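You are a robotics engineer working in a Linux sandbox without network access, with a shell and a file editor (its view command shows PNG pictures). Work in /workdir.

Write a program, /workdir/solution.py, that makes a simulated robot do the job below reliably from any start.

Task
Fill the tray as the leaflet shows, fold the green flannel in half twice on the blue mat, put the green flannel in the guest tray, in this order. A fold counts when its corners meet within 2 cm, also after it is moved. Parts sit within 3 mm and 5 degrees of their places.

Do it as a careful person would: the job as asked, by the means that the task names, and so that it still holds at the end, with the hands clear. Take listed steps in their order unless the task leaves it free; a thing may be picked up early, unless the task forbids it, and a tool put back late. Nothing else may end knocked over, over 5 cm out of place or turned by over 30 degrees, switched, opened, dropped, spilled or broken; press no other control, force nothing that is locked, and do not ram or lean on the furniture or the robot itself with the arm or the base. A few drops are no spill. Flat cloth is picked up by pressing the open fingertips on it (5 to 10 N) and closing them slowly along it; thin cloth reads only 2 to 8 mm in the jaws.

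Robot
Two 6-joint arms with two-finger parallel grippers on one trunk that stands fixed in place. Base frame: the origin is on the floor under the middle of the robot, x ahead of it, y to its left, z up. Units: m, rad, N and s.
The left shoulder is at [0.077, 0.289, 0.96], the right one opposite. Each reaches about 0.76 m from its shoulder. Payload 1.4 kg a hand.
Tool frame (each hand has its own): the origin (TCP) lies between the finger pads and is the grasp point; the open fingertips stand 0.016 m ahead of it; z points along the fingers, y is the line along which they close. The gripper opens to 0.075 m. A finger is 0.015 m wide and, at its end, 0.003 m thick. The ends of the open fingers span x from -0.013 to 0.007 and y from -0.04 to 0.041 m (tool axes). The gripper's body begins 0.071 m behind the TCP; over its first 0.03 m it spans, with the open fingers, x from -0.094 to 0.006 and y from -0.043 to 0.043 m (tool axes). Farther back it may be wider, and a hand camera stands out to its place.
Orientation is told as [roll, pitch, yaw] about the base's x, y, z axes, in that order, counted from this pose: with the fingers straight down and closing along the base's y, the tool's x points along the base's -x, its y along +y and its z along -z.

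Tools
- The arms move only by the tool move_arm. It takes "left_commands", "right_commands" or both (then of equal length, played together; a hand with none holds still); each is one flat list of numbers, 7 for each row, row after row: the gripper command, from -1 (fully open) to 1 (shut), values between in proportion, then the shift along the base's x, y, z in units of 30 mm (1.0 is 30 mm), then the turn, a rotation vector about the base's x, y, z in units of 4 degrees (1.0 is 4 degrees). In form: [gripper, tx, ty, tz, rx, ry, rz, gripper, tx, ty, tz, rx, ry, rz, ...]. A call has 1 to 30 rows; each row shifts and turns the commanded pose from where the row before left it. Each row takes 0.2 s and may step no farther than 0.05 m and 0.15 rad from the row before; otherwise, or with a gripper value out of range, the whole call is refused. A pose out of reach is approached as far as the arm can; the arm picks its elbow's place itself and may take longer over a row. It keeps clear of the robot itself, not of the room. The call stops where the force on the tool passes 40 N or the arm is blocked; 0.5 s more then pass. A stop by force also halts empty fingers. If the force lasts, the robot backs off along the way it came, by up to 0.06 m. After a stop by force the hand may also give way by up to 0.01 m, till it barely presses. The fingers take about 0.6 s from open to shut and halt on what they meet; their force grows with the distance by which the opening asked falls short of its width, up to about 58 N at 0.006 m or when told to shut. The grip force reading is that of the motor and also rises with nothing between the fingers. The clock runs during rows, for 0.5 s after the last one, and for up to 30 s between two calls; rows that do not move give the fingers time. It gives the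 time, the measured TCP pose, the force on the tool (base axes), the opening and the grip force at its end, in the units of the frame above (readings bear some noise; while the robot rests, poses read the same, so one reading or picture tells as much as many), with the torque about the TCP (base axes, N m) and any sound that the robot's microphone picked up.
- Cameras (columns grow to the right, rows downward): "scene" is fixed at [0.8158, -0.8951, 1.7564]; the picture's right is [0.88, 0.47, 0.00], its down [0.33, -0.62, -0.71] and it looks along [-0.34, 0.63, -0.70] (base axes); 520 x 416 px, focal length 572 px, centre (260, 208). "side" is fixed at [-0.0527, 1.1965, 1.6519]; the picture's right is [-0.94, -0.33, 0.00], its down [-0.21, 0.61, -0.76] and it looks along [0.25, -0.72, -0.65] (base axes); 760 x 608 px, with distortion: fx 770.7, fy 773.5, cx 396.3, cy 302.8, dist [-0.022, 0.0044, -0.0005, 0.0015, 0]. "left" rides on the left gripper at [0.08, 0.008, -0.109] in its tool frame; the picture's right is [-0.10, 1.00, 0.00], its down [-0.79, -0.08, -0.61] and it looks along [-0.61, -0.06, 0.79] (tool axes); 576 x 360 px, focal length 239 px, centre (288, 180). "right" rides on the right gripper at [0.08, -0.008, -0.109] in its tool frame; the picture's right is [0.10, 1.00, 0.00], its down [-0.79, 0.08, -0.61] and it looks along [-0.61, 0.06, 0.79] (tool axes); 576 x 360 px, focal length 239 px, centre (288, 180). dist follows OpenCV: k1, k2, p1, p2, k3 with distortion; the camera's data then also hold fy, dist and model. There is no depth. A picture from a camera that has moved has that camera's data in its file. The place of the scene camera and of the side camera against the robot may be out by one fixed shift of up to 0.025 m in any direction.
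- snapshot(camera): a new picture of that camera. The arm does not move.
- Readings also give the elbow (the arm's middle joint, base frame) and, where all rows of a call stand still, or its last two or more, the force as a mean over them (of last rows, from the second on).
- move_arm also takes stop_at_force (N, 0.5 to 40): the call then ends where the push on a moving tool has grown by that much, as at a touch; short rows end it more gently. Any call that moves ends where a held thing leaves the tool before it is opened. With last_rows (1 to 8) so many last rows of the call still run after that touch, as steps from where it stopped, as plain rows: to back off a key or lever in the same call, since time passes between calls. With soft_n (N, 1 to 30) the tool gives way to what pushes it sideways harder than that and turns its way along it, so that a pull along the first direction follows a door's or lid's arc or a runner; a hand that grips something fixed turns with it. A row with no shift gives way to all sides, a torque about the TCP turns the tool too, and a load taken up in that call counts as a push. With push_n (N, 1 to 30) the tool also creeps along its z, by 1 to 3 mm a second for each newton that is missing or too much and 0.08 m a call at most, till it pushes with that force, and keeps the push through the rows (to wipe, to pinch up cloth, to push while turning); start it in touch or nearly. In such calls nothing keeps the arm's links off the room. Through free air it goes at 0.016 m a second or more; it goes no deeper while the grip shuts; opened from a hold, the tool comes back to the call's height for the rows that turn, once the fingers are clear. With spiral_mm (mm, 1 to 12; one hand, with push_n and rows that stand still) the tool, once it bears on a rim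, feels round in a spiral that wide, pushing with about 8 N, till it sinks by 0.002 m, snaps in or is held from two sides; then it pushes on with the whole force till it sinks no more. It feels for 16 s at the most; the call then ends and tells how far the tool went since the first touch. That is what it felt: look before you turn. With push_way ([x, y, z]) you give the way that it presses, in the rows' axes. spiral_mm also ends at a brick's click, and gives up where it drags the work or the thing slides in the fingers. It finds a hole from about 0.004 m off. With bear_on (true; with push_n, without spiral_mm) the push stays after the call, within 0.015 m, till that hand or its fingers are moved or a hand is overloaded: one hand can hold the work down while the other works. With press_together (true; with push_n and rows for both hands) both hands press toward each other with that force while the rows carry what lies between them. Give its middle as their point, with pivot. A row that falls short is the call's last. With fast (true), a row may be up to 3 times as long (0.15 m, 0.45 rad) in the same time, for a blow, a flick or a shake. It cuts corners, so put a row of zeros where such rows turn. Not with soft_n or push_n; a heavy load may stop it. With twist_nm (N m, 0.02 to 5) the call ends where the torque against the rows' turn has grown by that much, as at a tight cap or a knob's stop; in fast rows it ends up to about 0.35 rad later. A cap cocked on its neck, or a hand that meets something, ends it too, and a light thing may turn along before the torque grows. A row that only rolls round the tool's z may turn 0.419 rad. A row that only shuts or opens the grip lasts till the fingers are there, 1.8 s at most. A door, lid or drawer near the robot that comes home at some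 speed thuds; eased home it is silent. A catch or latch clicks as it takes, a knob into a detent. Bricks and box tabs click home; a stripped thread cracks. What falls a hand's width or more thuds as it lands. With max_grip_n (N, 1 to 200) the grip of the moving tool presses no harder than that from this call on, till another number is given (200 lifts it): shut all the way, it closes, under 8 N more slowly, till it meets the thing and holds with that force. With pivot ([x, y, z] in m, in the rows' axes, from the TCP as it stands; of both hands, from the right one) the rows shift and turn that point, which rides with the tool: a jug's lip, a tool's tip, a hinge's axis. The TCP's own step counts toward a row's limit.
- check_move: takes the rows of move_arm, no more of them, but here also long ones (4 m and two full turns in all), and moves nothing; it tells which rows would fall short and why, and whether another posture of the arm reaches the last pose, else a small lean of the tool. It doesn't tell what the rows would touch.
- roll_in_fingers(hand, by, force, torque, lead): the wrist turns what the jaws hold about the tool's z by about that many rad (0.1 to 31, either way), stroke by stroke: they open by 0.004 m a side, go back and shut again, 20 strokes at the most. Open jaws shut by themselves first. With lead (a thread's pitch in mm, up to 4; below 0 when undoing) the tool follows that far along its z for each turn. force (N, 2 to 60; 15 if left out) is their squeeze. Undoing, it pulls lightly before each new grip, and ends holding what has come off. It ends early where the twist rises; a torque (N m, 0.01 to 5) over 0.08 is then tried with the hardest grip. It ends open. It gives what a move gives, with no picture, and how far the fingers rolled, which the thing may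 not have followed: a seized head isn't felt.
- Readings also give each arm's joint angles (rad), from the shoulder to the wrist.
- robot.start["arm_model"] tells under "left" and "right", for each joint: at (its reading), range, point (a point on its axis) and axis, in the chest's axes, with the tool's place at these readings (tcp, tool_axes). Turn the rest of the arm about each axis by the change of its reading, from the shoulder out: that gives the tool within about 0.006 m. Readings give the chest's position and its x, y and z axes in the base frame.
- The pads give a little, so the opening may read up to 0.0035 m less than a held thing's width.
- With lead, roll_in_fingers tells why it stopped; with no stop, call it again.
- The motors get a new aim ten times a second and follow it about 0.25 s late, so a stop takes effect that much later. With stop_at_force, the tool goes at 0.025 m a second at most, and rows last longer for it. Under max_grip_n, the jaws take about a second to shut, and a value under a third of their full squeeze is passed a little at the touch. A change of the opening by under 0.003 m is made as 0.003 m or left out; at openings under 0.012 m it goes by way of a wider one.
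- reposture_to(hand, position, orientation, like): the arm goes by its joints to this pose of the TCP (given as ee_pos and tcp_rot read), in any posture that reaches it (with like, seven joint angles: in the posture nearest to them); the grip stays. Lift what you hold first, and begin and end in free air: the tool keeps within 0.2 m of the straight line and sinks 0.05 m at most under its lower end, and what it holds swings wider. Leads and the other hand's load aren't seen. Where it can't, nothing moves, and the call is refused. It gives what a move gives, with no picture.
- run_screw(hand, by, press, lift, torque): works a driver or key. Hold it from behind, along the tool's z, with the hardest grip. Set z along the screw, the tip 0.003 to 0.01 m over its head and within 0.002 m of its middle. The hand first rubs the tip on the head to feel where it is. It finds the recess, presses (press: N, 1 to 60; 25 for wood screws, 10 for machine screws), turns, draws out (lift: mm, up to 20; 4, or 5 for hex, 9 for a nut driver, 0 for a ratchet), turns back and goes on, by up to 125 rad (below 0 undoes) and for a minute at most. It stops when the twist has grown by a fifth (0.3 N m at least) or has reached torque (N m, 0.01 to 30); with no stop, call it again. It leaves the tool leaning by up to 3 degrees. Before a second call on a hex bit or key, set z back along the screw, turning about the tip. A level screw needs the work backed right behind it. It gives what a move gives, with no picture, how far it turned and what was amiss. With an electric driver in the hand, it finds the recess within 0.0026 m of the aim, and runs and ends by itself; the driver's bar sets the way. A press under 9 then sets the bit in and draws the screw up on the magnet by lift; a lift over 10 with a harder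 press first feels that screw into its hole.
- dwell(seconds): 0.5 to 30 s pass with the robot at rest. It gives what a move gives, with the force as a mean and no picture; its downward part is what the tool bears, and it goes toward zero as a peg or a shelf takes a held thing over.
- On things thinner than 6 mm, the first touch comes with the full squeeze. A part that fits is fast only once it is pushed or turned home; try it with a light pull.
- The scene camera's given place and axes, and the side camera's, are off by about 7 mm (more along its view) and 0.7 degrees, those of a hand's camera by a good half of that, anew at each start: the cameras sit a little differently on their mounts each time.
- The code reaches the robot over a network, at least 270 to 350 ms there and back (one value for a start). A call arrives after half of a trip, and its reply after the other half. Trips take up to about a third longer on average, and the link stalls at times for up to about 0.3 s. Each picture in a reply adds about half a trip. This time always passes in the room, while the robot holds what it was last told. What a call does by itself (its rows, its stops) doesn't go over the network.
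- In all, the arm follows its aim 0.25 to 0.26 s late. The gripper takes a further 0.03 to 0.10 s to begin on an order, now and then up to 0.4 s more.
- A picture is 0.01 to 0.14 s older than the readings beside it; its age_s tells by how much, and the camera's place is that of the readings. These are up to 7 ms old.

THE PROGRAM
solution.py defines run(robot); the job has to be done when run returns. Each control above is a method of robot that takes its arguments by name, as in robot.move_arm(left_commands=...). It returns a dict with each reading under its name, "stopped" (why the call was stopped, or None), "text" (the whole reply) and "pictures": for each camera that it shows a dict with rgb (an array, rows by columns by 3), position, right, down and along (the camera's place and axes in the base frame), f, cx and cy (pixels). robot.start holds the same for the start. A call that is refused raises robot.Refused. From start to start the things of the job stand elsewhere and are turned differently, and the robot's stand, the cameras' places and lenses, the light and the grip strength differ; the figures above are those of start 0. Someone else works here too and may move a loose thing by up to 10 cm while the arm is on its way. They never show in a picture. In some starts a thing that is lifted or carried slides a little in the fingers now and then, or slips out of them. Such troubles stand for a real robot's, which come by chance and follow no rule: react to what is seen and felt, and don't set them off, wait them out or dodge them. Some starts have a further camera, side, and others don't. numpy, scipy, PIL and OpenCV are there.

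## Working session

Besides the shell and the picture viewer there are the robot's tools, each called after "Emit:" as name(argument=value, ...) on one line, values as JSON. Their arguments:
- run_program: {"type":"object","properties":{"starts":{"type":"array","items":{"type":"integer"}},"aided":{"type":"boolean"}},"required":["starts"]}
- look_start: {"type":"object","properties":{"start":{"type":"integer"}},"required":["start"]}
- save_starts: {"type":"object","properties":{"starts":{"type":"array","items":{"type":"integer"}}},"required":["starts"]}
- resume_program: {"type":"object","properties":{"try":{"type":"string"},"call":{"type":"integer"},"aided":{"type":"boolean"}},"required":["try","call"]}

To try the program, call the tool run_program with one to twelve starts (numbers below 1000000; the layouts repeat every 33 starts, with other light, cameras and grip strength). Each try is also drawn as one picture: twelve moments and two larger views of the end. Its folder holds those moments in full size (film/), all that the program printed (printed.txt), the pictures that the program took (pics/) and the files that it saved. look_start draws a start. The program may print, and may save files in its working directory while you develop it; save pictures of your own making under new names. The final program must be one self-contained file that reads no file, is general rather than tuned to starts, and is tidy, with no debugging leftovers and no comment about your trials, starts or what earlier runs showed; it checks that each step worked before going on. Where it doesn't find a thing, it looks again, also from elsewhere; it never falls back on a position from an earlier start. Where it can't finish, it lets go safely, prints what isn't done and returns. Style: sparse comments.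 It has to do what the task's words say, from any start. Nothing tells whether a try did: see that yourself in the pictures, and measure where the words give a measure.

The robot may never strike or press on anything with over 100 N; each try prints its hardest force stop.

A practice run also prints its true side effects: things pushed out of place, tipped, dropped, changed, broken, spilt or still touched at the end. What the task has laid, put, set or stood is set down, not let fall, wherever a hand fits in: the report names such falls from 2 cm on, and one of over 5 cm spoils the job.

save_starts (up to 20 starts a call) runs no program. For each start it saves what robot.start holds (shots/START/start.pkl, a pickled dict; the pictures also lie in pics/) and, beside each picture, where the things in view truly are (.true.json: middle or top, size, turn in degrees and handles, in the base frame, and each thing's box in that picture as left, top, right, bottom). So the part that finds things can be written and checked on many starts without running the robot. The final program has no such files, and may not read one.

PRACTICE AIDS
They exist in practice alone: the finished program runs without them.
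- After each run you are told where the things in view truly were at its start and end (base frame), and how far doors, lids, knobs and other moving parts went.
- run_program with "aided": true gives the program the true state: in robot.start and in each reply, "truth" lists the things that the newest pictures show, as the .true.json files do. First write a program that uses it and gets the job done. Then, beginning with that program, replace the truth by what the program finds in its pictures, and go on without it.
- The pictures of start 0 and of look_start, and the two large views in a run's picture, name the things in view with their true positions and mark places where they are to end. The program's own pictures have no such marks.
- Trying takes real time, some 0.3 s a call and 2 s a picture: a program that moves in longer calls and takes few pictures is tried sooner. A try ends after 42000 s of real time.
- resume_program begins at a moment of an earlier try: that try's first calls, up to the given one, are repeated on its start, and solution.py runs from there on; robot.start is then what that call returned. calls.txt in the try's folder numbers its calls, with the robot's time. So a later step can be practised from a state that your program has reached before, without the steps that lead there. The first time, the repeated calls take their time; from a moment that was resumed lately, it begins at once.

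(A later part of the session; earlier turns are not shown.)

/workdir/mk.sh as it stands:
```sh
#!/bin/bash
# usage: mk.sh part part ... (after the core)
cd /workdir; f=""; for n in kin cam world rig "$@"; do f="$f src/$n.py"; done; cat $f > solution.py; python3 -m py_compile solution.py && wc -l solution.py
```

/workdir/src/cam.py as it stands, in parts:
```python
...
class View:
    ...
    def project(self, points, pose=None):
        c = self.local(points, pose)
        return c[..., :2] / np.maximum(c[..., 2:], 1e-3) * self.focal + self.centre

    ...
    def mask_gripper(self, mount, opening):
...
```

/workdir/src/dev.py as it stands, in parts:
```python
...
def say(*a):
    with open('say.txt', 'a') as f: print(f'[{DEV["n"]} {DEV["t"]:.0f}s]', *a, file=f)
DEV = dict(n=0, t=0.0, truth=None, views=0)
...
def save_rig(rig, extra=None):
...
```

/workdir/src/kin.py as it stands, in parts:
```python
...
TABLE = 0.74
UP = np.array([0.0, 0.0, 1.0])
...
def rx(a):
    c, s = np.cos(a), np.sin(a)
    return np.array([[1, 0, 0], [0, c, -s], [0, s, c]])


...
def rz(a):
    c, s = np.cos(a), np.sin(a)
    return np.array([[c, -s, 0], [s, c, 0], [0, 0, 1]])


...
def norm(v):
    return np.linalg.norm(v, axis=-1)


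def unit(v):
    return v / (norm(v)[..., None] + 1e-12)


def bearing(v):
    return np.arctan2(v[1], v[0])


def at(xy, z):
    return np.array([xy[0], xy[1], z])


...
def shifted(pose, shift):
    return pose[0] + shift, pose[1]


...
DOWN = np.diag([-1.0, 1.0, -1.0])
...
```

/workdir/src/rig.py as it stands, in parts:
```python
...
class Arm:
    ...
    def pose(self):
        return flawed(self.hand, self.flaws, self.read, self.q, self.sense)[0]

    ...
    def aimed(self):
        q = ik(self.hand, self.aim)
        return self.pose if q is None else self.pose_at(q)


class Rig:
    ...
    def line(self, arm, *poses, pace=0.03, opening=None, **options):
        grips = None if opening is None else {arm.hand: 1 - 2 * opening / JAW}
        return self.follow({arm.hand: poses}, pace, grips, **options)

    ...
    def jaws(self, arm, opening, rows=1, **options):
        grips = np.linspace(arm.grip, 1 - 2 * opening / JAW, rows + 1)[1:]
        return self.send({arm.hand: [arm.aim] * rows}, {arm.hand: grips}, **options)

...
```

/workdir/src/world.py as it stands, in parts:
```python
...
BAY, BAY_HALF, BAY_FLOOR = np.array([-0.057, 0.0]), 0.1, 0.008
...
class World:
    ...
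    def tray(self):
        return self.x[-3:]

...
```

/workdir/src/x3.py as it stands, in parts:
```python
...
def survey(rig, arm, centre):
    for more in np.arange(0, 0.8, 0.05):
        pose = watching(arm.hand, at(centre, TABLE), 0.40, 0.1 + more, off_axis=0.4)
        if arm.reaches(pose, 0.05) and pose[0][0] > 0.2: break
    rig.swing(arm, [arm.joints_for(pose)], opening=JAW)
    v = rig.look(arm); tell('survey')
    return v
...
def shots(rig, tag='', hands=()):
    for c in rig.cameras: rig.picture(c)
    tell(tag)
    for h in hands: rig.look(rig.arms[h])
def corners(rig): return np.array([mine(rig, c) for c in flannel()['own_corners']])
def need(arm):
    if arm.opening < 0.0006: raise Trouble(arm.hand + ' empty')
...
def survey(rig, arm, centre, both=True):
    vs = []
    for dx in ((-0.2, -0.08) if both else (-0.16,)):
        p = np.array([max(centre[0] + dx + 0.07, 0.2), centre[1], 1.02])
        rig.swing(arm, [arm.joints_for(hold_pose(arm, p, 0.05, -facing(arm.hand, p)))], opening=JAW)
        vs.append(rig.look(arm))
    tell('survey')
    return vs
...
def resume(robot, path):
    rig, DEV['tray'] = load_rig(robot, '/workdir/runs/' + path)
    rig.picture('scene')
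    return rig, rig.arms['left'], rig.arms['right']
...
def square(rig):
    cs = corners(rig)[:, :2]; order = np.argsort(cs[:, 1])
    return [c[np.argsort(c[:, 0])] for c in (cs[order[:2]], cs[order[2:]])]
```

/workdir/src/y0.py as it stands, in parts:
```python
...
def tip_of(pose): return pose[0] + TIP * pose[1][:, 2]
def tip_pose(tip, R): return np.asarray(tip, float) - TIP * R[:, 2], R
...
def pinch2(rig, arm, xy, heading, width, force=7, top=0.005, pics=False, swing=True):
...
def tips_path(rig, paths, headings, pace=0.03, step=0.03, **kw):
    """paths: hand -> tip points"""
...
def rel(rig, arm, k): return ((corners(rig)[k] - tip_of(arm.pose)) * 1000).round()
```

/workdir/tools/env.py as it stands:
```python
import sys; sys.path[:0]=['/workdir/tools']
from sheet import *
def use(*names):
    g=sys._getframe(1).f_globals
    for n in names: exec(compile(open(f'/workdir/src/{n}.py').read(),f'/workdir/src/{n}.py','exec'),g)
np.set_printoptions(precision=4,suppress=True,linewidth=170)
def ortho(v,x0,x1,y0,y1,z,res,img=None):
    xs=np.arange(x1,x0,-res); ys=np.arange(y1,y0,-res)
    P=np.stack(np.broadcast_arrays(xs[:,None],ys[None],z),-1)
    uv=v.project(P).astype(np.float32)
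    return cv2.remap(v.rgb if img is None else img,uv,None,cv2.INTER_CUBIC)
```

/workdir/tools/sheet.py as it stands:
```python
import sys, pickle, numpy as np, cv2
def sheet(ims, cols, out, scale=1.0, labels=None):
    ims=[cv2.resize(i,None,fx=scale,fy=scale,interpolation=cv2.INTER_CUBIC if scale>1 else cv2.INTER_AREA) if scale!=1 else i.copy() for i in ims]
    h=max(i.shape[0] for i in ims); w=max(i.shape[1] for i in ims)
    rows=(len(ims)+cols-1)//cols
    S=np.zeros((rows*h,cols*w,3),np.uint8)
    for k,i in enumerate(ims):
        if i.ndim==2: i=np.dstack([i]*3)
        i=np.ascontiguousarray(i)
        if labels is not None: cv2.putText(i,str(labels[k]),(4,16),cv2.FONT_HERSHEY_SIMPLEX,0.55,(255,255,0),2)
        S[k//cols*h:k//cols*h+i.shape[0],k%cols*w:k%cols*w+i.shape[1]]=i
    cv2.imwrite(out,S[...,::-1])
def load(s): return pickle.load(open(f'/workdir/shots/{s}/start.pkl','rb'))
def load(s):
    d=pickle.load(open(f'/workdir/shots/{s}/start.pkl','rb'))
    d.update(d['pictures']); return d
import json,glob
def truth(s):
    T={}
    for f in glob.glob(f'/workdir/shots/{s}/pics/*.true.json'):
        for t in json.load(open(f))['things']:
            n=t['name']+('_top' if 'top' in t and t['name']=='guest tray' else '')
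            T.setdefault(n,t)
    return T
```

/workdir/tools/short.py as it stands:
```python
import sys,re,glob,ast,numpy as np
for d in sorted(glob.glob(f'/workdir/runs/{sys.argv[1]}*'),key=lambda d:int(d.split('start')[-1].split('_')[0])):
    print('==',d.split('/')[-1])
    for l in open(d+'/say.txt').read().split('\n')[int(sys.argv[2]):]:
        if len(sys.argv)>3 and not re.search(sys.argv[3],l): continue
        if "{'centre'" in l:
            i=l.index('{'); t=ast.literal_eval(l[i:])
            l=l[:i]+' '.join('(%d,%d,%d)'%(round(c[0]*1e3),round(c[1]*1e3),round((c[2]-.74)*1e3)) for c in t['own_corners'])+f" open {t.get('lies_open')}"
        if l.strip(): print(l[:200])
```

Emit:
resume_program(try="011_start10", call=68, aided=true)

```text
start 10: the program ran to its end; ended at 345 s after 88 calls; force stops 0; side effects: none; picture: runs/015_start10/film.png
truly, at the start (base frame, m): green mini bottle middle [0.602, -0.314, 0.781], turned -179.0 degrees; orange mini bottle middle [0.532, -0.281, 0.781], turned 100.0 degrees; pink mini bottle middle [0.293, -0.266, 0.781], turned -176.0 degrees; mini toothpaste middle [0.406, -0.165, 0.782], turned 78.0 degrees; teal dish middle [0.247, -0.172, 0.749], turned -66.0 degrees; lilac soap middle [0.341, -0.172, 0.751], turned -158.0 degrees; china pot middle [0.466, -0.261, 0.762], turned -29.0 degrees; red votive candle middle [0.522, -0.183, 0.754], turned 86.0 degrees; bamboo lid middle [0.228, -0.276, 0.753], turned -104.0 degrees; green flannel middle [0.469, 0.302, 0.764], its own corners [[0.552, 0.327, 0.744], [0.474, 0.277, 0.743], [0.534, 0.274, 0.76], [0.374, 0.419, 0.745]], 21% lying open; blue mat top [0.43, 0.425, 0.74], turned 90.0 degrees; guest tray top [0.348,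 0.0, 0.748], turned -90.0 degrees; guest tray middle [0.405, 0.0, 0.754], turned -90.0 degrees
truly, at the end (base frame, m): green mini bottle middle [0.602, -0.314, 0.781], turned -179.0 degrees; orange mini bottle middle [0.532, -0.281, 0.781], turned 100.0 degrees; pink mini bottle middle [0.293, -0.266, 0.781], turned -176.0 degrees; mini toothpaste middle [0.406, -0.165, 0.782], turned 78.0 degrees; teal dish middle [0.247, -0.172, 0.749], turned -66.0 degrees; lilac soap middle [0.341, -0.172, 0.751], turned -158.0 degrees; china pot middle [0.466, -0.261, 0.762], turned -29.0 degrees; red votive candle middle [0.522, -0.183, 0.754], turned 86.0 degrees; bamboo lid middle [0.228, -0.276, 0.753], turned -104.0 degrees; green flannel middle [0.322, 0.32, 0.746], its own corners [[0.237, 0.465, 0.749], [0.254, 0.162, 0.75], [0.253, 0.163, 0.745], [0.244, 0.475, 0.75]], 51% lying open; blue mat top [0.43, 0.425, 0.74], turned 90.0 degrees; guest tray top [0.348, 0.0, 0.748], turned -90.0 degrees; guest tray middle [0.405, 0.0, 0.754], turned -90.0 degrees
```

```bash
cd /workdir/tools && python3 short.py 015 0 && python3 vw.py 015 100 160
```

```text
== 015_start10
[70 169s] resync [-0.5     0.     -3.3    10.1711  8.0962  3.    ]
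[71 170s] resync [0.1 0.3 0.1 0.  0.  0. ]
[71 170s] mat corner 0.21154078608637775 0.14088639475609793
[71 170s] start (208,454,4) (265,159,3) (554,189,3) (522,503,4) open 0.94
[75 186s] pinch left lean 0.00 depth 25 [2. 1. 3.] [-4.  2.  3.] f 0.9 8.5 7.9 open 0.0057
[77 187s] held 0.0053 [-2. -1. -1.]
[81 194s] after (224,456,4) (265,149,3) (573,177,3) (536,485,3) open 0.98
[85 212s] pinch left lean 0.00 depth 26 [3. 0. 3.] [-1. -2.  3.] f 1.9 7.9 7.0 open 0.0056
[87 214s] held 0.0051 [-1.  1.  1.]
[91 221s] after (236,464,3) (266,150,3) (577,191,3) (544,500,3) open 1.0
[95 239s] pinch left lean 0.00 depth 9 [ 1. -1.  3.] [5. 4. 3.] f 1.5 6.0 7.4 open 0.0062
[97 241s] held 0.0037 [-0. -1. -1.]
[101 247s] after (230,450,3) (263,143,3) (566,182,3) (537,490,3) open 0.98
[105 253s] survey (230,450,3) (263,143,3) (566,182,3) (537,490,3) open 0.98
[111 272s] pinch left lean 0.00 depth 8 [2. 1. 4.] [9. 2. 4.] f 1.2 8.5 6.5 open 0.006
[117 293s] STOP stopped in row 8 (right hand): the held thing left the tool; the commanded pose is now the measured one []
[119 295s] pinch right lean 0.04 depth 28 [-3. -1.  1.] [7. 4. 4.] f 1.0 8.4 0.8 open 0.0039
[121 297s] held 0.004 0.0039 [-5.  9. -0.] [ -9. -13.   0.]
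[124 303s] hang (240,473,309) (236,173,299) (221,168,24) (235,475,29) open 0.1
[126 303s]     0.004 0.0039 [0.7 0.6 0.7] [1.3 2.9 1.3] [-3. 10.  1.] [ -2. -11.  -4.] tips [0.2321 0.4588 1.048 ] [0.2278 0.1798 1.0428]
[126 303s] l 0.2787678211485374
[129 310s] half (450,477,120) (429,176,108) (254,164,9) (245,474,13) open 0.64
[131 310s]     0.004 0.0039 [-1.  -0.2  0.6] [5.8 9.  1.1] [-2. 12.  0.] [-13. -10.  -5.] tips [0.4417 0.4607 0.8599] [0.4317 0.1814 0.8531]
[134 315s] over (306,472,37) (295,172,33) (254,164,9) (245,474,13) open 0.51
[136 315s]     0.004 0.0039 [ 5.2  2.7 -2.3] [2.8 6.1 0.3] [-3.  9. -0.] [-12. -12.  -1.] tips [0.2985 0.4582 0.7773] [0.2968 0.1798 0.7742]
[139 319s] down (281,469,25) (276,165,18) (254,164,9) (246,474,14) open 0.51
[141 319s]     0.004 0.0039 [ 3.2  0.9 -0.1] [1.4 3.3 0.4] [-3. 10. -0.] [-16. -12.  -0.] tips [0.2734 0.4549 0.7651] [0.2811 0.1726 0.7582]
[144 325s] open (259,469,31) (254,162,10) (253,163,5) (246,474,13) open 0.51
[146 325s]     0.0507 0.0504 [ 0.  -0.3 -0.5] [-0.8 -1.8  0.4] [-24.  10.   6.] [-35. -12.  -8.] tips [0.2721 0.4545 0.765 ] [0.2783 0.1699 0.7579]
[149 329s] up (237,465,9) (254,162,10) (253,163,5) (244,475,10) open 0.51
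[151 329s]     0.0507 0.0504 [-0.3 -0.3 -0.6] [ 5.  14.2  0.2] [-45.   6. -83.] [-31. -12. -75.] tips [0.2711 0.4545 0.8325] [0.2745 0.1692 0.8247]
[156 344s] survey (237,465,9) (254,162,10) (253,163,5) (244,475,10) open 0.51
[156 344s] cpu 2.644070433
34
```

View /workdir/v/a.png

```text
read_image /workdir/v/a.png failed: ret.returncode=1, ret.stderr=b'convert: the picture is 1560x4992 pixels; each side may be at most 4096\n'
```

```bash
cd /workdir/tools && cat > vw.py <<'EOF'
from env import *
use('kin','cam','world')
def views(run):
    out=[]
    with open((glob.glob(f'/workdir/runs/{run}/views.pkl') or glob.glob(f'/workdir/runs/{run}*/views.pkl'))[0],'rb') as f:
        while True:
            try: d=pickle.load(f)
            except EOFError: break
            v=object.__new__(View); v.__dict__.update(d); v.rgb=cv2.imdecode(d['png'],1)
            v.colour = v.rgb.astype(np.float32) + 4
            v.light = v.colour[..., 0] + v.colour[..., 1]
            v.blue = (v.colour[..., 2] - v.colour[..., 0]) / (1.5 * np.percentile(v.colour[::4, ::4], 75))
            v.free = np.ones(v.rgb.shape[:2], np.uint8)
            if hasattr(v,'mount'): v.mask_gripper(v.mount,v.opening)
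            out.append(v)
    return out
def tile(v,w=400,h=260):
    im=v.rgb
    if v.camera in('scene','side'):
        t=[t for t in v.truth or [] if t['name']=='green flannel']
        c=v.project(np.array(t[0]['centre']) if t else np.array([.38,.33,.8]))
        s=0.5*v.focal[0]/norm(v.pose[0]-[.38,.33,.8])/h*1.1
        return cv2.warpAffine(im,np.array([[s,0,c[0]-s*w/2],[0,s,c[1]-s*h/2]]),(w,h),flags=cv2.WARP_INVERSE_MAP|cv2.INTER_CUBIC)
    return cv2.resize(im,(w,round(w*360/576)),interpolation=cv2.INTER_AREA)
if __name__=='__main__':
    V=views(sys.argv[1])
    if ',' in sys.argv[2]: ns=[int(n) for n in sys.argv[2].split(',') if n]; V=[v for v in V if v.n in ns]
    else:
        lo,hi=int(sys.argv[2]),int(sys.argv[3])
        cams=sys.argv[4].split(',') if len(sys.argv)>4 else None
        V=[v for v in V if lo<=v.n<=hi and (cams is None or v.camera in cams)]
    V=V[:24]
    sheet([tile(v) for v in V],min(4,len(V)),'/workdir/v/a.png',1,[f'{v.n} {v.camera}' for v in V]); print([v.n for v in V])
EOF
python3 vw.py 015 123,124,125,126,128,129,130,131,133,134,135,136,143,144,145,146,149,150,154,156
```

```text
[123, 124, 125, 126, 128, 129, 130, 131, 133, 134, 135, 136, 143, 144, 145, 146, 149, 150, 154, 156]
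```

View /workdir/v/a.png

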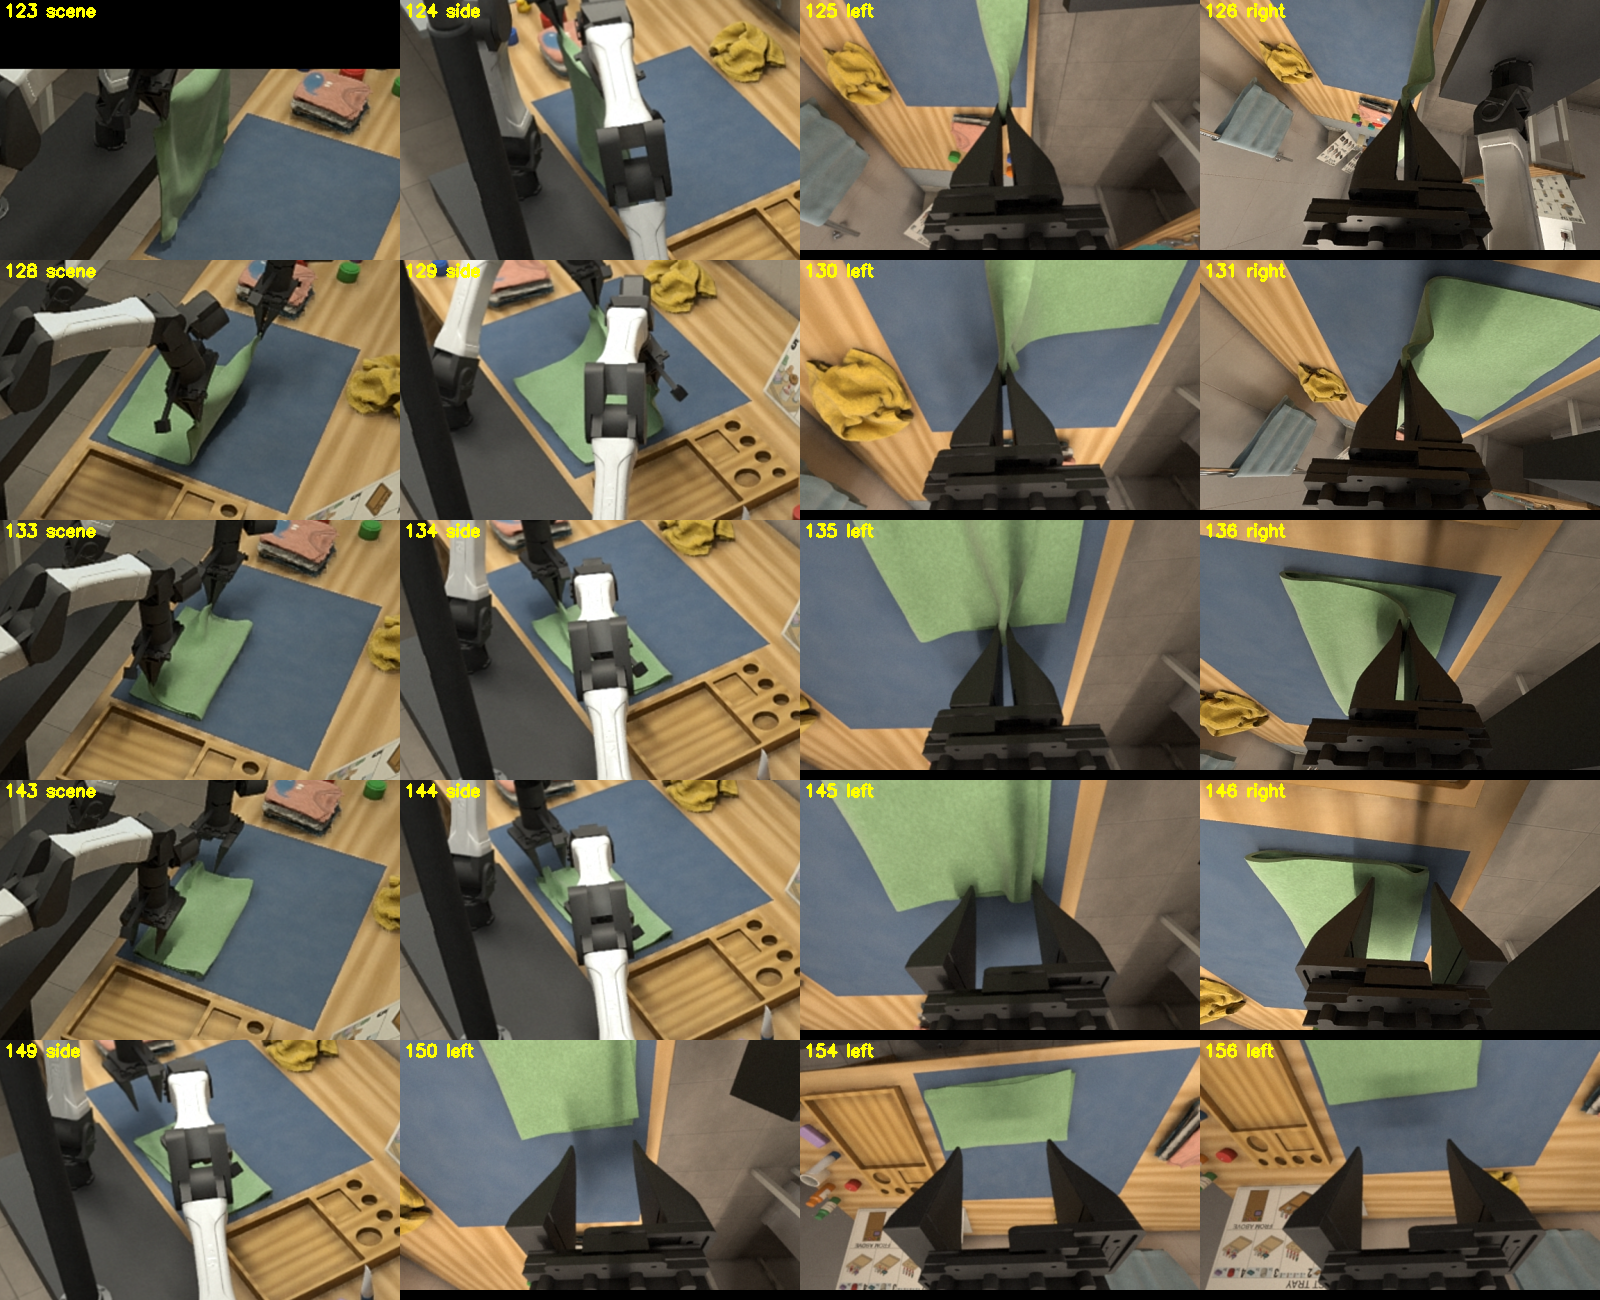

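```bash
cd /workdir
cat > src/y2.py <<'EOF'

def run(robot):
    rig, L, R = resume(robot, '015_start10/rig_156.pkl')
    lo, hi = square(rig)
    a, b = lo.mean(0), hi.mean(0)
    ey = unit(b - a); ex = np.array([ey[1], -ey[0]]); head = bearing(ex)
    ids = np.argsort(corners(rig)[:, 1])
    across_ = 0.07
    pose = pinch2(rig, L, a + across_ * ex + 0.022 * ey, head, 0.065, force=8, pics=True)
    def go(*pts, **kw):
        return tips_path(rig, {'left': [at(a + across_ * ex + y * ey, TABLE + z) for y, z in pts]}, {'left': head}, **kw)
    def status(tag):
        shots(rig, tag, ('left',)); say('   ', L.opening, rel(rig, L, ids[0]), rel(rig, L, ids[1]), 'tips', tip_of(L.pose))
    go((0.022, 0.03)); status('held'); need(L)
    go((0.10, 0.15), (0.10, 0.31), (0.02, 0.31), rest=4); status('hang')
    l = tip_of(L.pose)[2] - corners(rig)[:, 2].min(); say('l', l)
    go((0.02, l + 0.008), (0.08, l - 0.015), (0.23, l - 0.16), pace=0.025); status('half')
    far = corners(rig)[ids[2:]].mean(0)[:2]
    e = (far - a) @ ey
    go((e + 0.10, 0.09), (e + 0.06, 0.05), pace=0.02); status('over')
    tips_path(rig, {'left': [at(far + across_ * ex + 0.035 * ey, TABLE + 0.024)]}, {'left': head}, pace=0.015); status('down')
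    rig.jaws(L, 0.06, rows=4); status('open')
    tips_path(rig, {'left': [tip_of(L.aimed()) + 0.07 * UP]}, {'left': head}, pace=0.02); status('up')
    survey(rig, L, far + [0.07, 0.07], False)
    save_rig(rig, DEV['tray'])
EOF
./mk.sh x3 y0 y2 dev
```

```text
1161 solution.py
```

Emit:
resume_program(try="015_start10", call=156, aided=true)

```text
start 10: the program ran to its end; ended at 392 s after 37 calls; force stops 0; side effects: none; picture: runs/016_start10/film.png
truly, at the start (base frame, m): green mini bottle middle [0.602, -0.314, 0.781], turned -179.0 degrees; orange mini bottle middle [0.532, -0.281, 0.781], turned 100.0 degrees; pink mini bottle middle [0.293, -0.266, 0.781], turned -176.0 degrees; mini toothpaste middle [0.406, -0.165, 0.782], turned 78.0 degrees; teal dish middle [0.247, -0.172, 0.749], turned -66.0 degrees; lilac soap middle [0.341, -0.172, 0.751], turned -158.0 degrees; china pot middle [0.466, -0.261, 0.762], turned -29.0 degrees; red votive candle middle [0.522, -0.183, 0.754], turned 86.0 degrees; bamboo lid middle [0.228, -0.276, 0.753], turned -104.0 degrees; green flannel middle [0.469, 0.302, 0.764], its own corners [[0.552, 0.327, 0.744], [0.474, 0.277, 0.743], [0.534, 0.274, 0.76], [0.374, 0.419, 0.745]], 21% lying open; blue mat top [0.43, 0.425, 0.74], turned 90.0 degrees; guest tray top [0.348, 0.0, 0.748], turned -90.0 degrees; guest tray middle [0.405, 0.0, 0.754], turned -90.0 degrees
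truly, at the end (base frame, m): green mini bottle middle [0.602, -0.314, 0.781], turned -179.0 degrees; orange mini bottle middle [0.532, -0.281, 0.781], turned 100.0 degrees; pink mini bottle middle [0.293, -0.266, 0.781], turned -176.0 degrees; mini toothpaste middle [0.406, -0.165, 0.782], turned 78.0 degrees; teal dish middle [0.247, -0.172, 0.749], turned -66.0 degrees; lilac soap middle [0.341, -0.172, 0.751], turned -158.0 degrees; china pot middle [0.466, -0.261, 0.762], turned -29.0 degrees; red votive candle middle [0.522, -0.183, 0.754], turned 86.0 degrees; bamboo lid middle [0.228, -0.276, 0.753], turned -104.0 degrees; green flannel middle [0.337, 0.291, 0.756], its own corners [[0.259, 0.238, 0.743], [0.268, 0.221, 0.757], [0.274, 0.219, 0.753], [0.292, 0.183, 0.743]], 26% lying open; blue mat top [0.43, 0.425, 0.74], turned 90.0 degrees; guest tray top [0.348, 0.0, 0.748], turned -90.0 degrees; guest tray middle [0.405, 0.0, 0.754], turned -90.0 degrees
```

```bash
cd /workdir/tools && python3 short.py 016 0 && python3 vw.py 016 158 200 scene,left
```

```text
== 016_start10
[163 357s] pinch left lean 0.00 depth 12 [ 2. -1.  5.] [1. 2. 5.] f 1.5 10.2 10.1 open 0.0078
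[166 359s] held (239,456,10) (268,151,23) (269,156,18) (246,466,11) open 0.47
[167 359s]     0.0073 [-55. -39.  -2.] [-54. -34.  -7.] tips [0.312  0.1856 0.7649]
[170 366s] hang (282,198,27) (264,151,305) (267,154,300) (294,183,14) open 0.09
[171 366s]     0.0073 [-59. -35.  -4.] [-57. -32.  -9.] tips [0.3121 0.1815 1.0487]
[171 366s] l 0.29469200544973684
[174 371s] half (255,245,3) (256,354,141) (259,356,136) (286,188,3) open 0.29
[175 371s]     0.0072 [-60. -36.   6.] [-57. -34.   1.] tips [0.3054 0.3857 0.8747]
[178 376s] over (255,244,3) (261,246,49) (264,246,45) (287,188,3) open 0.26
[179 376s]     0.0072 [-61. -32.  -3.] [-58. -32.  -7.] tips [0.311  0.273  0.7918]
[182 380s] down (259,238,3) (278,220,23) (281,221,18) (291,184,3) open 0.25
[183 380s]     0.0072 [-59. -35.  -2.] [-56. -34.  -7.] tips [0.3258 0.2503 0.7651]
[186 383s] open (259,238,3) (268,221,17) (274,219,13) (292,183,3) open 0.26
[187 383s]     0.0603 [-72. -33.  -7.] [-66. -35. -11.] tips [0.3289 0.2495 0.7641]
[190 387s] up (259,238,3) (268,221,17) (274,219,13) (292,183,3) open 0.26
[191 387s]     0.0603 [-71. -33. -74.] [-65. -35. -78.] tips [0.3288 0.2493 0.831 ]
[193 392s] survey (259,238,3) (268,221,17) (274,219,13) (292,183,3) open 0.26
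[193 392s] cpu 1.4965096790000003
[161, 163, 165, 167, 169, 171, 173, 175, 177, 179, 181, 183, 185, 187, 189, 191, 193]
```

View /workdir/v/a.png

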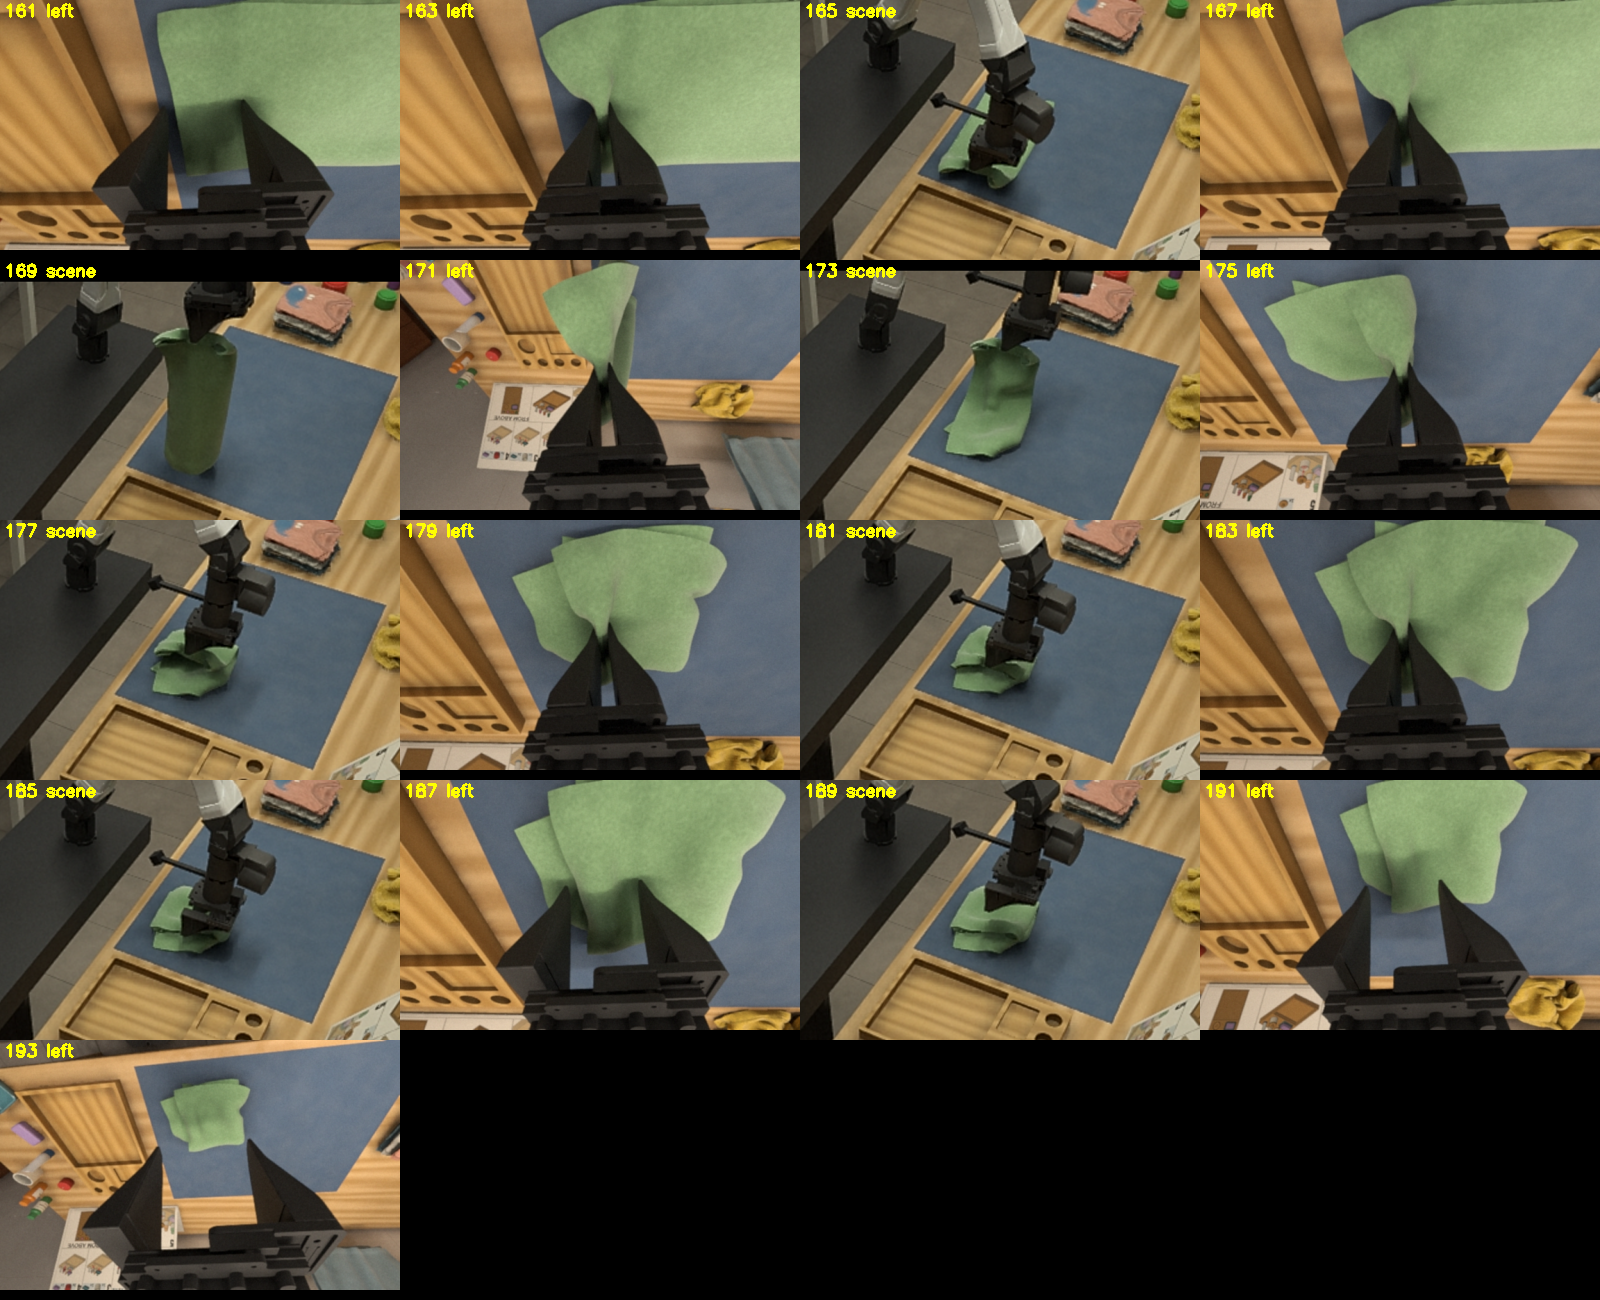

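```bash
cd /workdir
cat > src/y2.py <<'EOF'

def run(robot):
    rig, L, R = resume(robot, '015_start10/rig_156.pkl')
    lo, hi = square(rig)
    a, b = lo.mean(0), hi.mean(0)
    ey = unit(b - a); ex = np.array([ey[1], -ey[0]]); head = bearing(ex)
    ids = np.argsort(corners(rig)[:, 1])
    across_ = 0.07
    length = norm(b - a)
    pose = pinch2(rig, L, a + across_ * ex + 0.02 * ey, head, 0.06, force=7)
    def P(y, z, roll): return tip_pose(at(a + across_ * ex + y * ey, TABLE + z), rz(head) @ rx(-roll) @ DOWN)
    def go(*pts, **kw): rig.line(L, *[P(*p) for p in pts], **kw)
    def status(tag):
        shots(rig, tag, ('left',)); say('   ', L.opening, rel(rig, L, ids[0]), rel(rig, L, ids[1]), 'tips', tip_of(L.pose))
    go((0.022, 0.02, 0), (0.05, 0.065, 0.2), (0.1, 0.1, 0.5), (0.155, 0.115, 0.8), pace=0.02); status('top'); need(L)
    go((0.21, 0.095, 1.0), (length - 0.06, 0.06, 1.05), pace=0.02); status('over')
    go((length - 0.048, 0.036, 1.05), pace=0.015); status('down')
    rig.jaws(L, 0.035, rows=4); status('open')
    go((length - 0.02, 0.036, 1.05), pace=0.01); status('out')
    go((length + 0.03, 0.04, 1.05), pace=0.01); status('out2')
    go((length + 0.04, 0.1, 0.5), pace=0.02)
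    survey(rig, L, b + [0.07, -0.07], False)
    save_rig(rig, DEV['tray'])
EOF
./mk.sh x3 y0 y2 dev
```

```text
1159 solution.py
```

Emit:
resume_program(try="015_start10", call=156, aided=true)

```text
start 10: the program ran to its end; ended at 374 s after 21 calls; force stops 0; side effects: face towel is still touched; picture: runs/017_start10/film.png
truly, at the start (base frame, m): green mini bottle middle [0.602, -0.314, 0.781], turned -179.0 degrees; orange mini bottle middle [0.532, -0.281, 0.781], turned 100.0 degrees; pink mini bottle middle [0.293, -0.266, 0.781], turned -176.0 degrees; mini toothpaste middle [0.406, -0.165, 0.782], turned 78.0 degrees; teal dish middle [0.247, -0.172, 0.749], turned -66.0 degrees; lilac soap middle [0.341, -0.172, 0.751], turned -158.0 degrees; china pot middle [0.466, -0.261, 0.762], turned -29.0 degrees; red votive candle middle [0.522, -0.183, 0.754], turned 86.0 degrees; bamboo lid middle [0.228, -0.276, 0.753], turned -104.0 degrees; green flannel middle [0.469, 0.302, 0.764], its own corners [[0.552, 0.327, 0.744], [0.474, 0.277, 0.743], [0.534, 0.274, 0.76], [0.374, 0.419, 0.745]], 21% lying open; blue mat top [0.43, 0.425, 0.74], turned 90.0 degrees; guest tray top [0.348, 0.0, 0.748], turned -90.0 degrees; guest tray middle [0.405, 0.0, 0.754], turned -90.0 degrees
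truly, at the end (base frame, m): green mini bottle middle [0.602, -0.314, 0.781], turned -179.0 degrees; orange mini bottle middle [0.532, -0.281, 0.781], turned 100.0 degrees; pink mini bottle middle [0.293, -0.266, 0.781], turned -176.0 degrees; mini toothpaste middle [0.406, -0.165, 0.782], turned 78.0 degrees; teal dish middle [0.247, -0.172, 0.749], turned -66.0 degrees; lilac soap middle [0.341, -0.172, 0.751], turned -158.0 degrees; china pot middle [0.466, -0.261, 0.762], turned -29.0 degrees; red votive candle middle [0.522, -0.183, 0.754], turned 86.0 degrees; bamboo lid middle [0.228, -0.276, 0.753], turned -104.0 degrees; green flannel middle [0.318, 0.388, 0.754], its own corners [[0.238, 0.456, 0.75], [0.243, 0.467, 0.761], [0.244, 0.446, 0.762], [0.246, 0.465, 0.75]], 26% lying open; blue mat top [0.43, 0.425, 0.74], turned 90.0 degrees; guest tray top [0.348, 0.0, 0.748], turned -90.0 degrees; folded cream t-shirt middle [0.399, 0.804, 0.77], turned -89.0 degrees; folded pink t-shirt middle [0.395, 0.811, 0.79], turned -90.0 degrees; folded blue t-shirt middle [0.402, 0.808, 0.75], turned -91.0 degrees; yellow t-shirt middle [0.732, 0.585, 0.764], its own corners (two of the hem, then the upper outer ends) [[0.706, 0.537, 0.742], [0.675, 0.603, 0.742], [0.701, 0.633, 0.741], [0.789, 0.506, 0.746]], the middle of its top edge [0.728, 0.636, 0.75], 26% lying open
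```

```bash
cd /workdir/tools && python3 short.py 017 0 && python3 vw.py 017 158 200 scene,left
```

```text
== 017_start10
[161 356s] pinch left lean 0.00 depth 11 [ 2. -2.  5.] [1. 2. 5.] f 0.5 10.0 9.8 open 0.0089
[164 360s] top (238,456,10) (248,317,120) (253,300,122) (246,465,10) open 0.3
[165 360s]     0.0068 [-69.  -4.   8.] [-64. -21.  10.] tips [0.3068 0.3162 0.8523]
[168 364s] over (238,456,10) (245,412,74) (247,400,66) (246,465,10) open 0.27
[169 364s]     0.0066 [-71.   1.  17.] [-69. -11.   9.] tips [0.3054 0.4061 0.7972]
[172 368s] down (238,456,10) (244,429,57) (247,413,50) (246,465,11) open 0.26
[173 368s]     0.0066 [-71.   6.  21.] [-68. -10.  14.] tips [0.3043 0.4184 0.7759]
[176 372s] open (238,456,10) (243,467,21) (244,446,22) (246,465,10) open 0.26
[177 372s]     0.0351 [-72.  44. -15.] [-71.  23. -14.] tips [0.3039 0.4187 0.776 ]
[177 372s] Traceback (most recent call last):
  File "solution.py", line 1132, in run
    try: _run(Spy(robot))
         ~~~~^^^^^^^^^^^^
  File "solution.py", line 1091, in run
    go((length - 0.02, 0.036, 1.05), pace=0.01); status('out')
    ~~^^^^^^^^^^^^^^^^^^^^^^^^^^^^^^^^^^^^^^^^^
  File "solution.py", line 1084, in go
    def go(*pts, **kw): rig.line(L, *[P(*p) for p in pts], **kw)
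                        ~~~~~~~~^^^^^^^^^^^^^^^^^^^^^^^^^^^^^^^^
  File "solution.py", line 759, in line
    return self.follow({arm.hand: poses}, pace, grips, **options)
           ~~~~~~~~~~~^^^^^^^^^^^^^^^^^^^^^^^^^^^^^^^^^^^^^^^^^^^
  File "solution.py", line 755, in follow
    return self.send({hand: [self.arms[hand].command_for(row[hand]) for row in rows] for hand in paths}, grips, rest, **options)
                             ~~~~~~~~~~~~~~~~~~~~~~~~~~~^^^^^^^^^^^
  File "solution.py", line 704, in command_for
    raise Trouble(f'the {self.hand} arm does not reach there')
<run_path>.Trouble: the left arm does not reach there
[177 372s] cpu 0.712507167
[163, 165, 167, 169, 171, 173, 175, 177]
```

View /workdir/v/a.png

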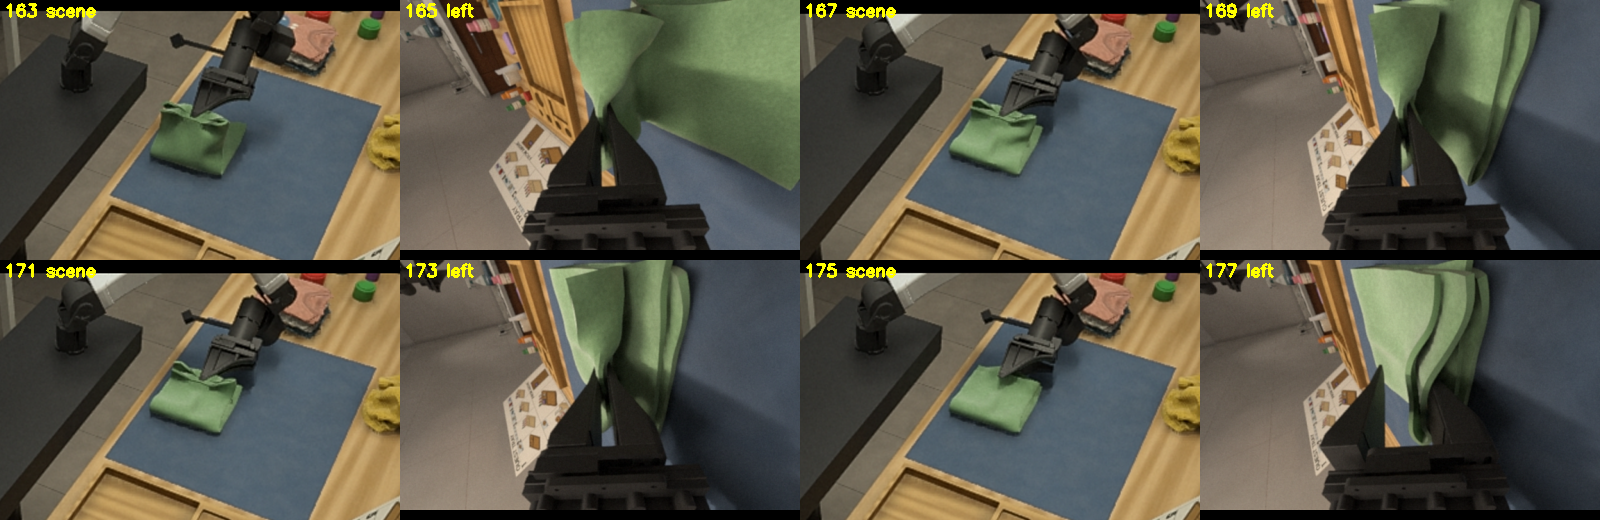

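```bash
cd /workdir
python3 - <<'EOF'
s=open('/workdir/src/y2.py').read()
s=s[:s.index("    go((length - 0.02, 0.036, 1.05)")]
s=s.replace("; status('top')","").replace("; status('over')","").replace("; status('down')","").replace("; status('open')","")
s+='''    go((length - 0.02, 0.036, 0.95), (length + 0.02, 0.04, 0.85), pace=0.01)
    go((length + 0.03, 0.1, 0.4), pace=0.02)
    survey(rig, L, b + [0.07, -0.07], False)
    save_rig(rig, DEV['tray'])
    spine = b - 0.158 * ey + 0.075 * ex
    pose = pinch2(rig, L, spine + 0.025 * ey, head, 0.075, force=8, top=0.015, pics=True)
    rig.line(L, shifted(pose, 0.03 * UP), pace=0.015); status('held'); need(L)
    bay = rig.world.tray[:2] + BAY
    def G(*pts, **kw): tips_path(rig, {'left': [at(p, TABLE + z) for p, z in pts]}, {'left': head}, **kw)
    G((spine + 0.06 * ey, 0.12), (spine + 0.08 * ey, 0.18), pace=0.02, rest=2); status('hang')
    l = tip_of(L.pose)[2] - corners(rig)[:, 2].min(); say('l', l)
    G((bay + [0, 0.085], 0.18), (bay + [0, 0.085], l + 0.018), pace=0.025); status('above')
    G((bay + [0, 0.04], l), (bay + [0, -0.02], 0.07), (bay + [0, -0.05], 0.03), pace=0.015); status('down')
    rig.jaws(L, 0.06, rows=4); status('open')
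    G((bay + [0, -0.05], 0.1), pace=0.02)
    survey(rig, L, bay, False); say('bay', bay)
'''
open('/workdir/src/y3.py','w').write(s)
EOF
./mk.sh x3 y0 y3 dev
```

```text
1170 solution.py
```

Emit:
resume_program(try="015_start10", call=156, aided=true)

```text
start 10: the program ran to its end; ended at 416 s after 42 calls; force stops 0; side effects: none; picture: runs/018_start10/film.png
truly, at the start (base frame, m): green mini bottle middle [0.602, -0.314, 0.781], turned -179.0 degrees; orange mini bottle middle [0.532, -0.281, 0.781], turned 100.0 degrees; pink mini bottle middle [0.293, -0.266, 0.781], turned -176.0 degrees; mini toothpaste middle [0.406, -0.165, 0.782], turned 78.0 degrees; teal dish middle [0.247, -0.172, 0.749], turned -66.0 degrees; lilac soap middle [0.341, -0.172, 0.751], turned -158.0 degrees; china pot middle [0.466, -0.261, 0.762], turned -29.0 degrees; red votive candle middle [0.522, -0.183, 0.754], turned 86.0 degrees; bamboo lid middle [0.228, -0.276, 0.753], turned -104.0 degrees; green flannel middle [0.469, 0.302, 0.764], its own corners [[0.552, 0.327, 0.744], [0.474, 0.277, 0.743], [0.534, 0.274, 0.76], [0.374, 0.419, 0.745]], 21% lying open; blue mat top [0.43, 0.425, 0.74], turned 90.0 degrees; guest tray top [0.348, 0.0, 0.748], turned -90.0 degrees; guest tray middle [0.405, 0.0, 0.754], turned -90.0 degrees
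truly, at the end (base frame, m): green mini bottle middle [0.602, -0.314, 0.781], turned -179.0 degrees; orange mini bottle middle [0.532, -0.281, 0.781], turned 100.0 degrees; pink mini bottle middle [0.293, -0.266, 0.781], turned -176.0 degrees; mini toothpaste middle [0.406, -0.165, 0.782], turned 78.0 degrees; teal dish middle [0.247, -0.172, 0.749], turned -66.0 degrees; lilac soap middle [0.341, -0.172, 0.751], turned -158.0 degrees; china pot middle [0.466, -0.261, 0.762], turned -29.0 degrees; red votive candle middle [0.522, -0.183, 0.754], turned 86.0 degrees; bamboo lid middle [0.228, -0.276, 0.753], turned -104.0 degrees; green flannel middle [0.35, -0.016, 0.762], its own corners [[0.267, 0.043, 0.757], [0.274, 0.067, 0.764], [0.272, 0.038, 0.771], [0.274, 0.054, 0.756]], 25% lying open; blue mat top [0.43, 0.425, 0.74], turned 90.0 degrees; guest tray top [0.348, 0.0, 0.748], turned -90.0 degrees; guest tray middle [0.405, 0.0, 0.754], turned -90.0 degrees
```

```bash
cd /workdir/tools && python3 short.py 018 0 && python3 vw.py 018 158 230 scene,left
```

```text
== 018_start10
[161 356s] pinch left lean 0.00 depth 11 [ 2. -1.  5.] [0. 2. 5.] f 0.7 10.0 9.9 open 0.008
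[169 374s] survey (239,454,9) (243,468,18) (245,446,23) (246,464,8) open 0.26
[175 386s] pinch left lean 0.00 depth 11 [ 0. -1. 11.] [-1.  5. 12.] f 1.3 7.2 7.2 open 0.0138
[178 389s] held (236,430,9) (238,444,18) (243,423,23) (243,440,8) open 0.21
[179 389s]     0.0135 [-80. 101. -24.] [-75.  80. -19.] tips [0.3071 0.3381 0.7819]
[182 394s] hang (247,410,71) (247,432,70) (243,431,102) (255,395,54) open 0.11
[183 394s]     0.0135 [ -71.   33. -107.] [-75.  33. -75.] tips [0.3073 0.3906 0.9164]
[183 394s] l 0.12239628700811023
[186 400s] above (279,99,35) (281,121,32) (275,120,65) (288,85,18) open 0.11
[187 400s]     0.0135 [ -67.   36. -108.] [-73.  35. -76.] tips [0.3374 0.079  0.8804]
[190 406s] down (269,43,17) (277,66,24) (275,37,32) (276,53,16) open 0.21
[191 406s]     0.0135 [-72. 114.  -7.] [-74.  85.   1.] tips [ 0.3389 -0.0523  0.7712]
[194 409s] open (267,43,17) (274,67,24) (272,38,31) (274,54,16) open 0.25
[195 409s]     0.0603 [-77. 116.  -6.] [-79.  87.   1.] tips [ 0.3401 -0.0535  0.7697]
[198 415s] survey (267,43,17) (274,67,24) (272,38,31) (274,54,16) open 0.25
[198 415s] bay [ 0.3374 -0.0045]
[198 415s] cpu 1.280031264
[169, 173, 175, 177, 179, 181, 183, 185, 187, 189, 191, 193, 195, 198]
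```

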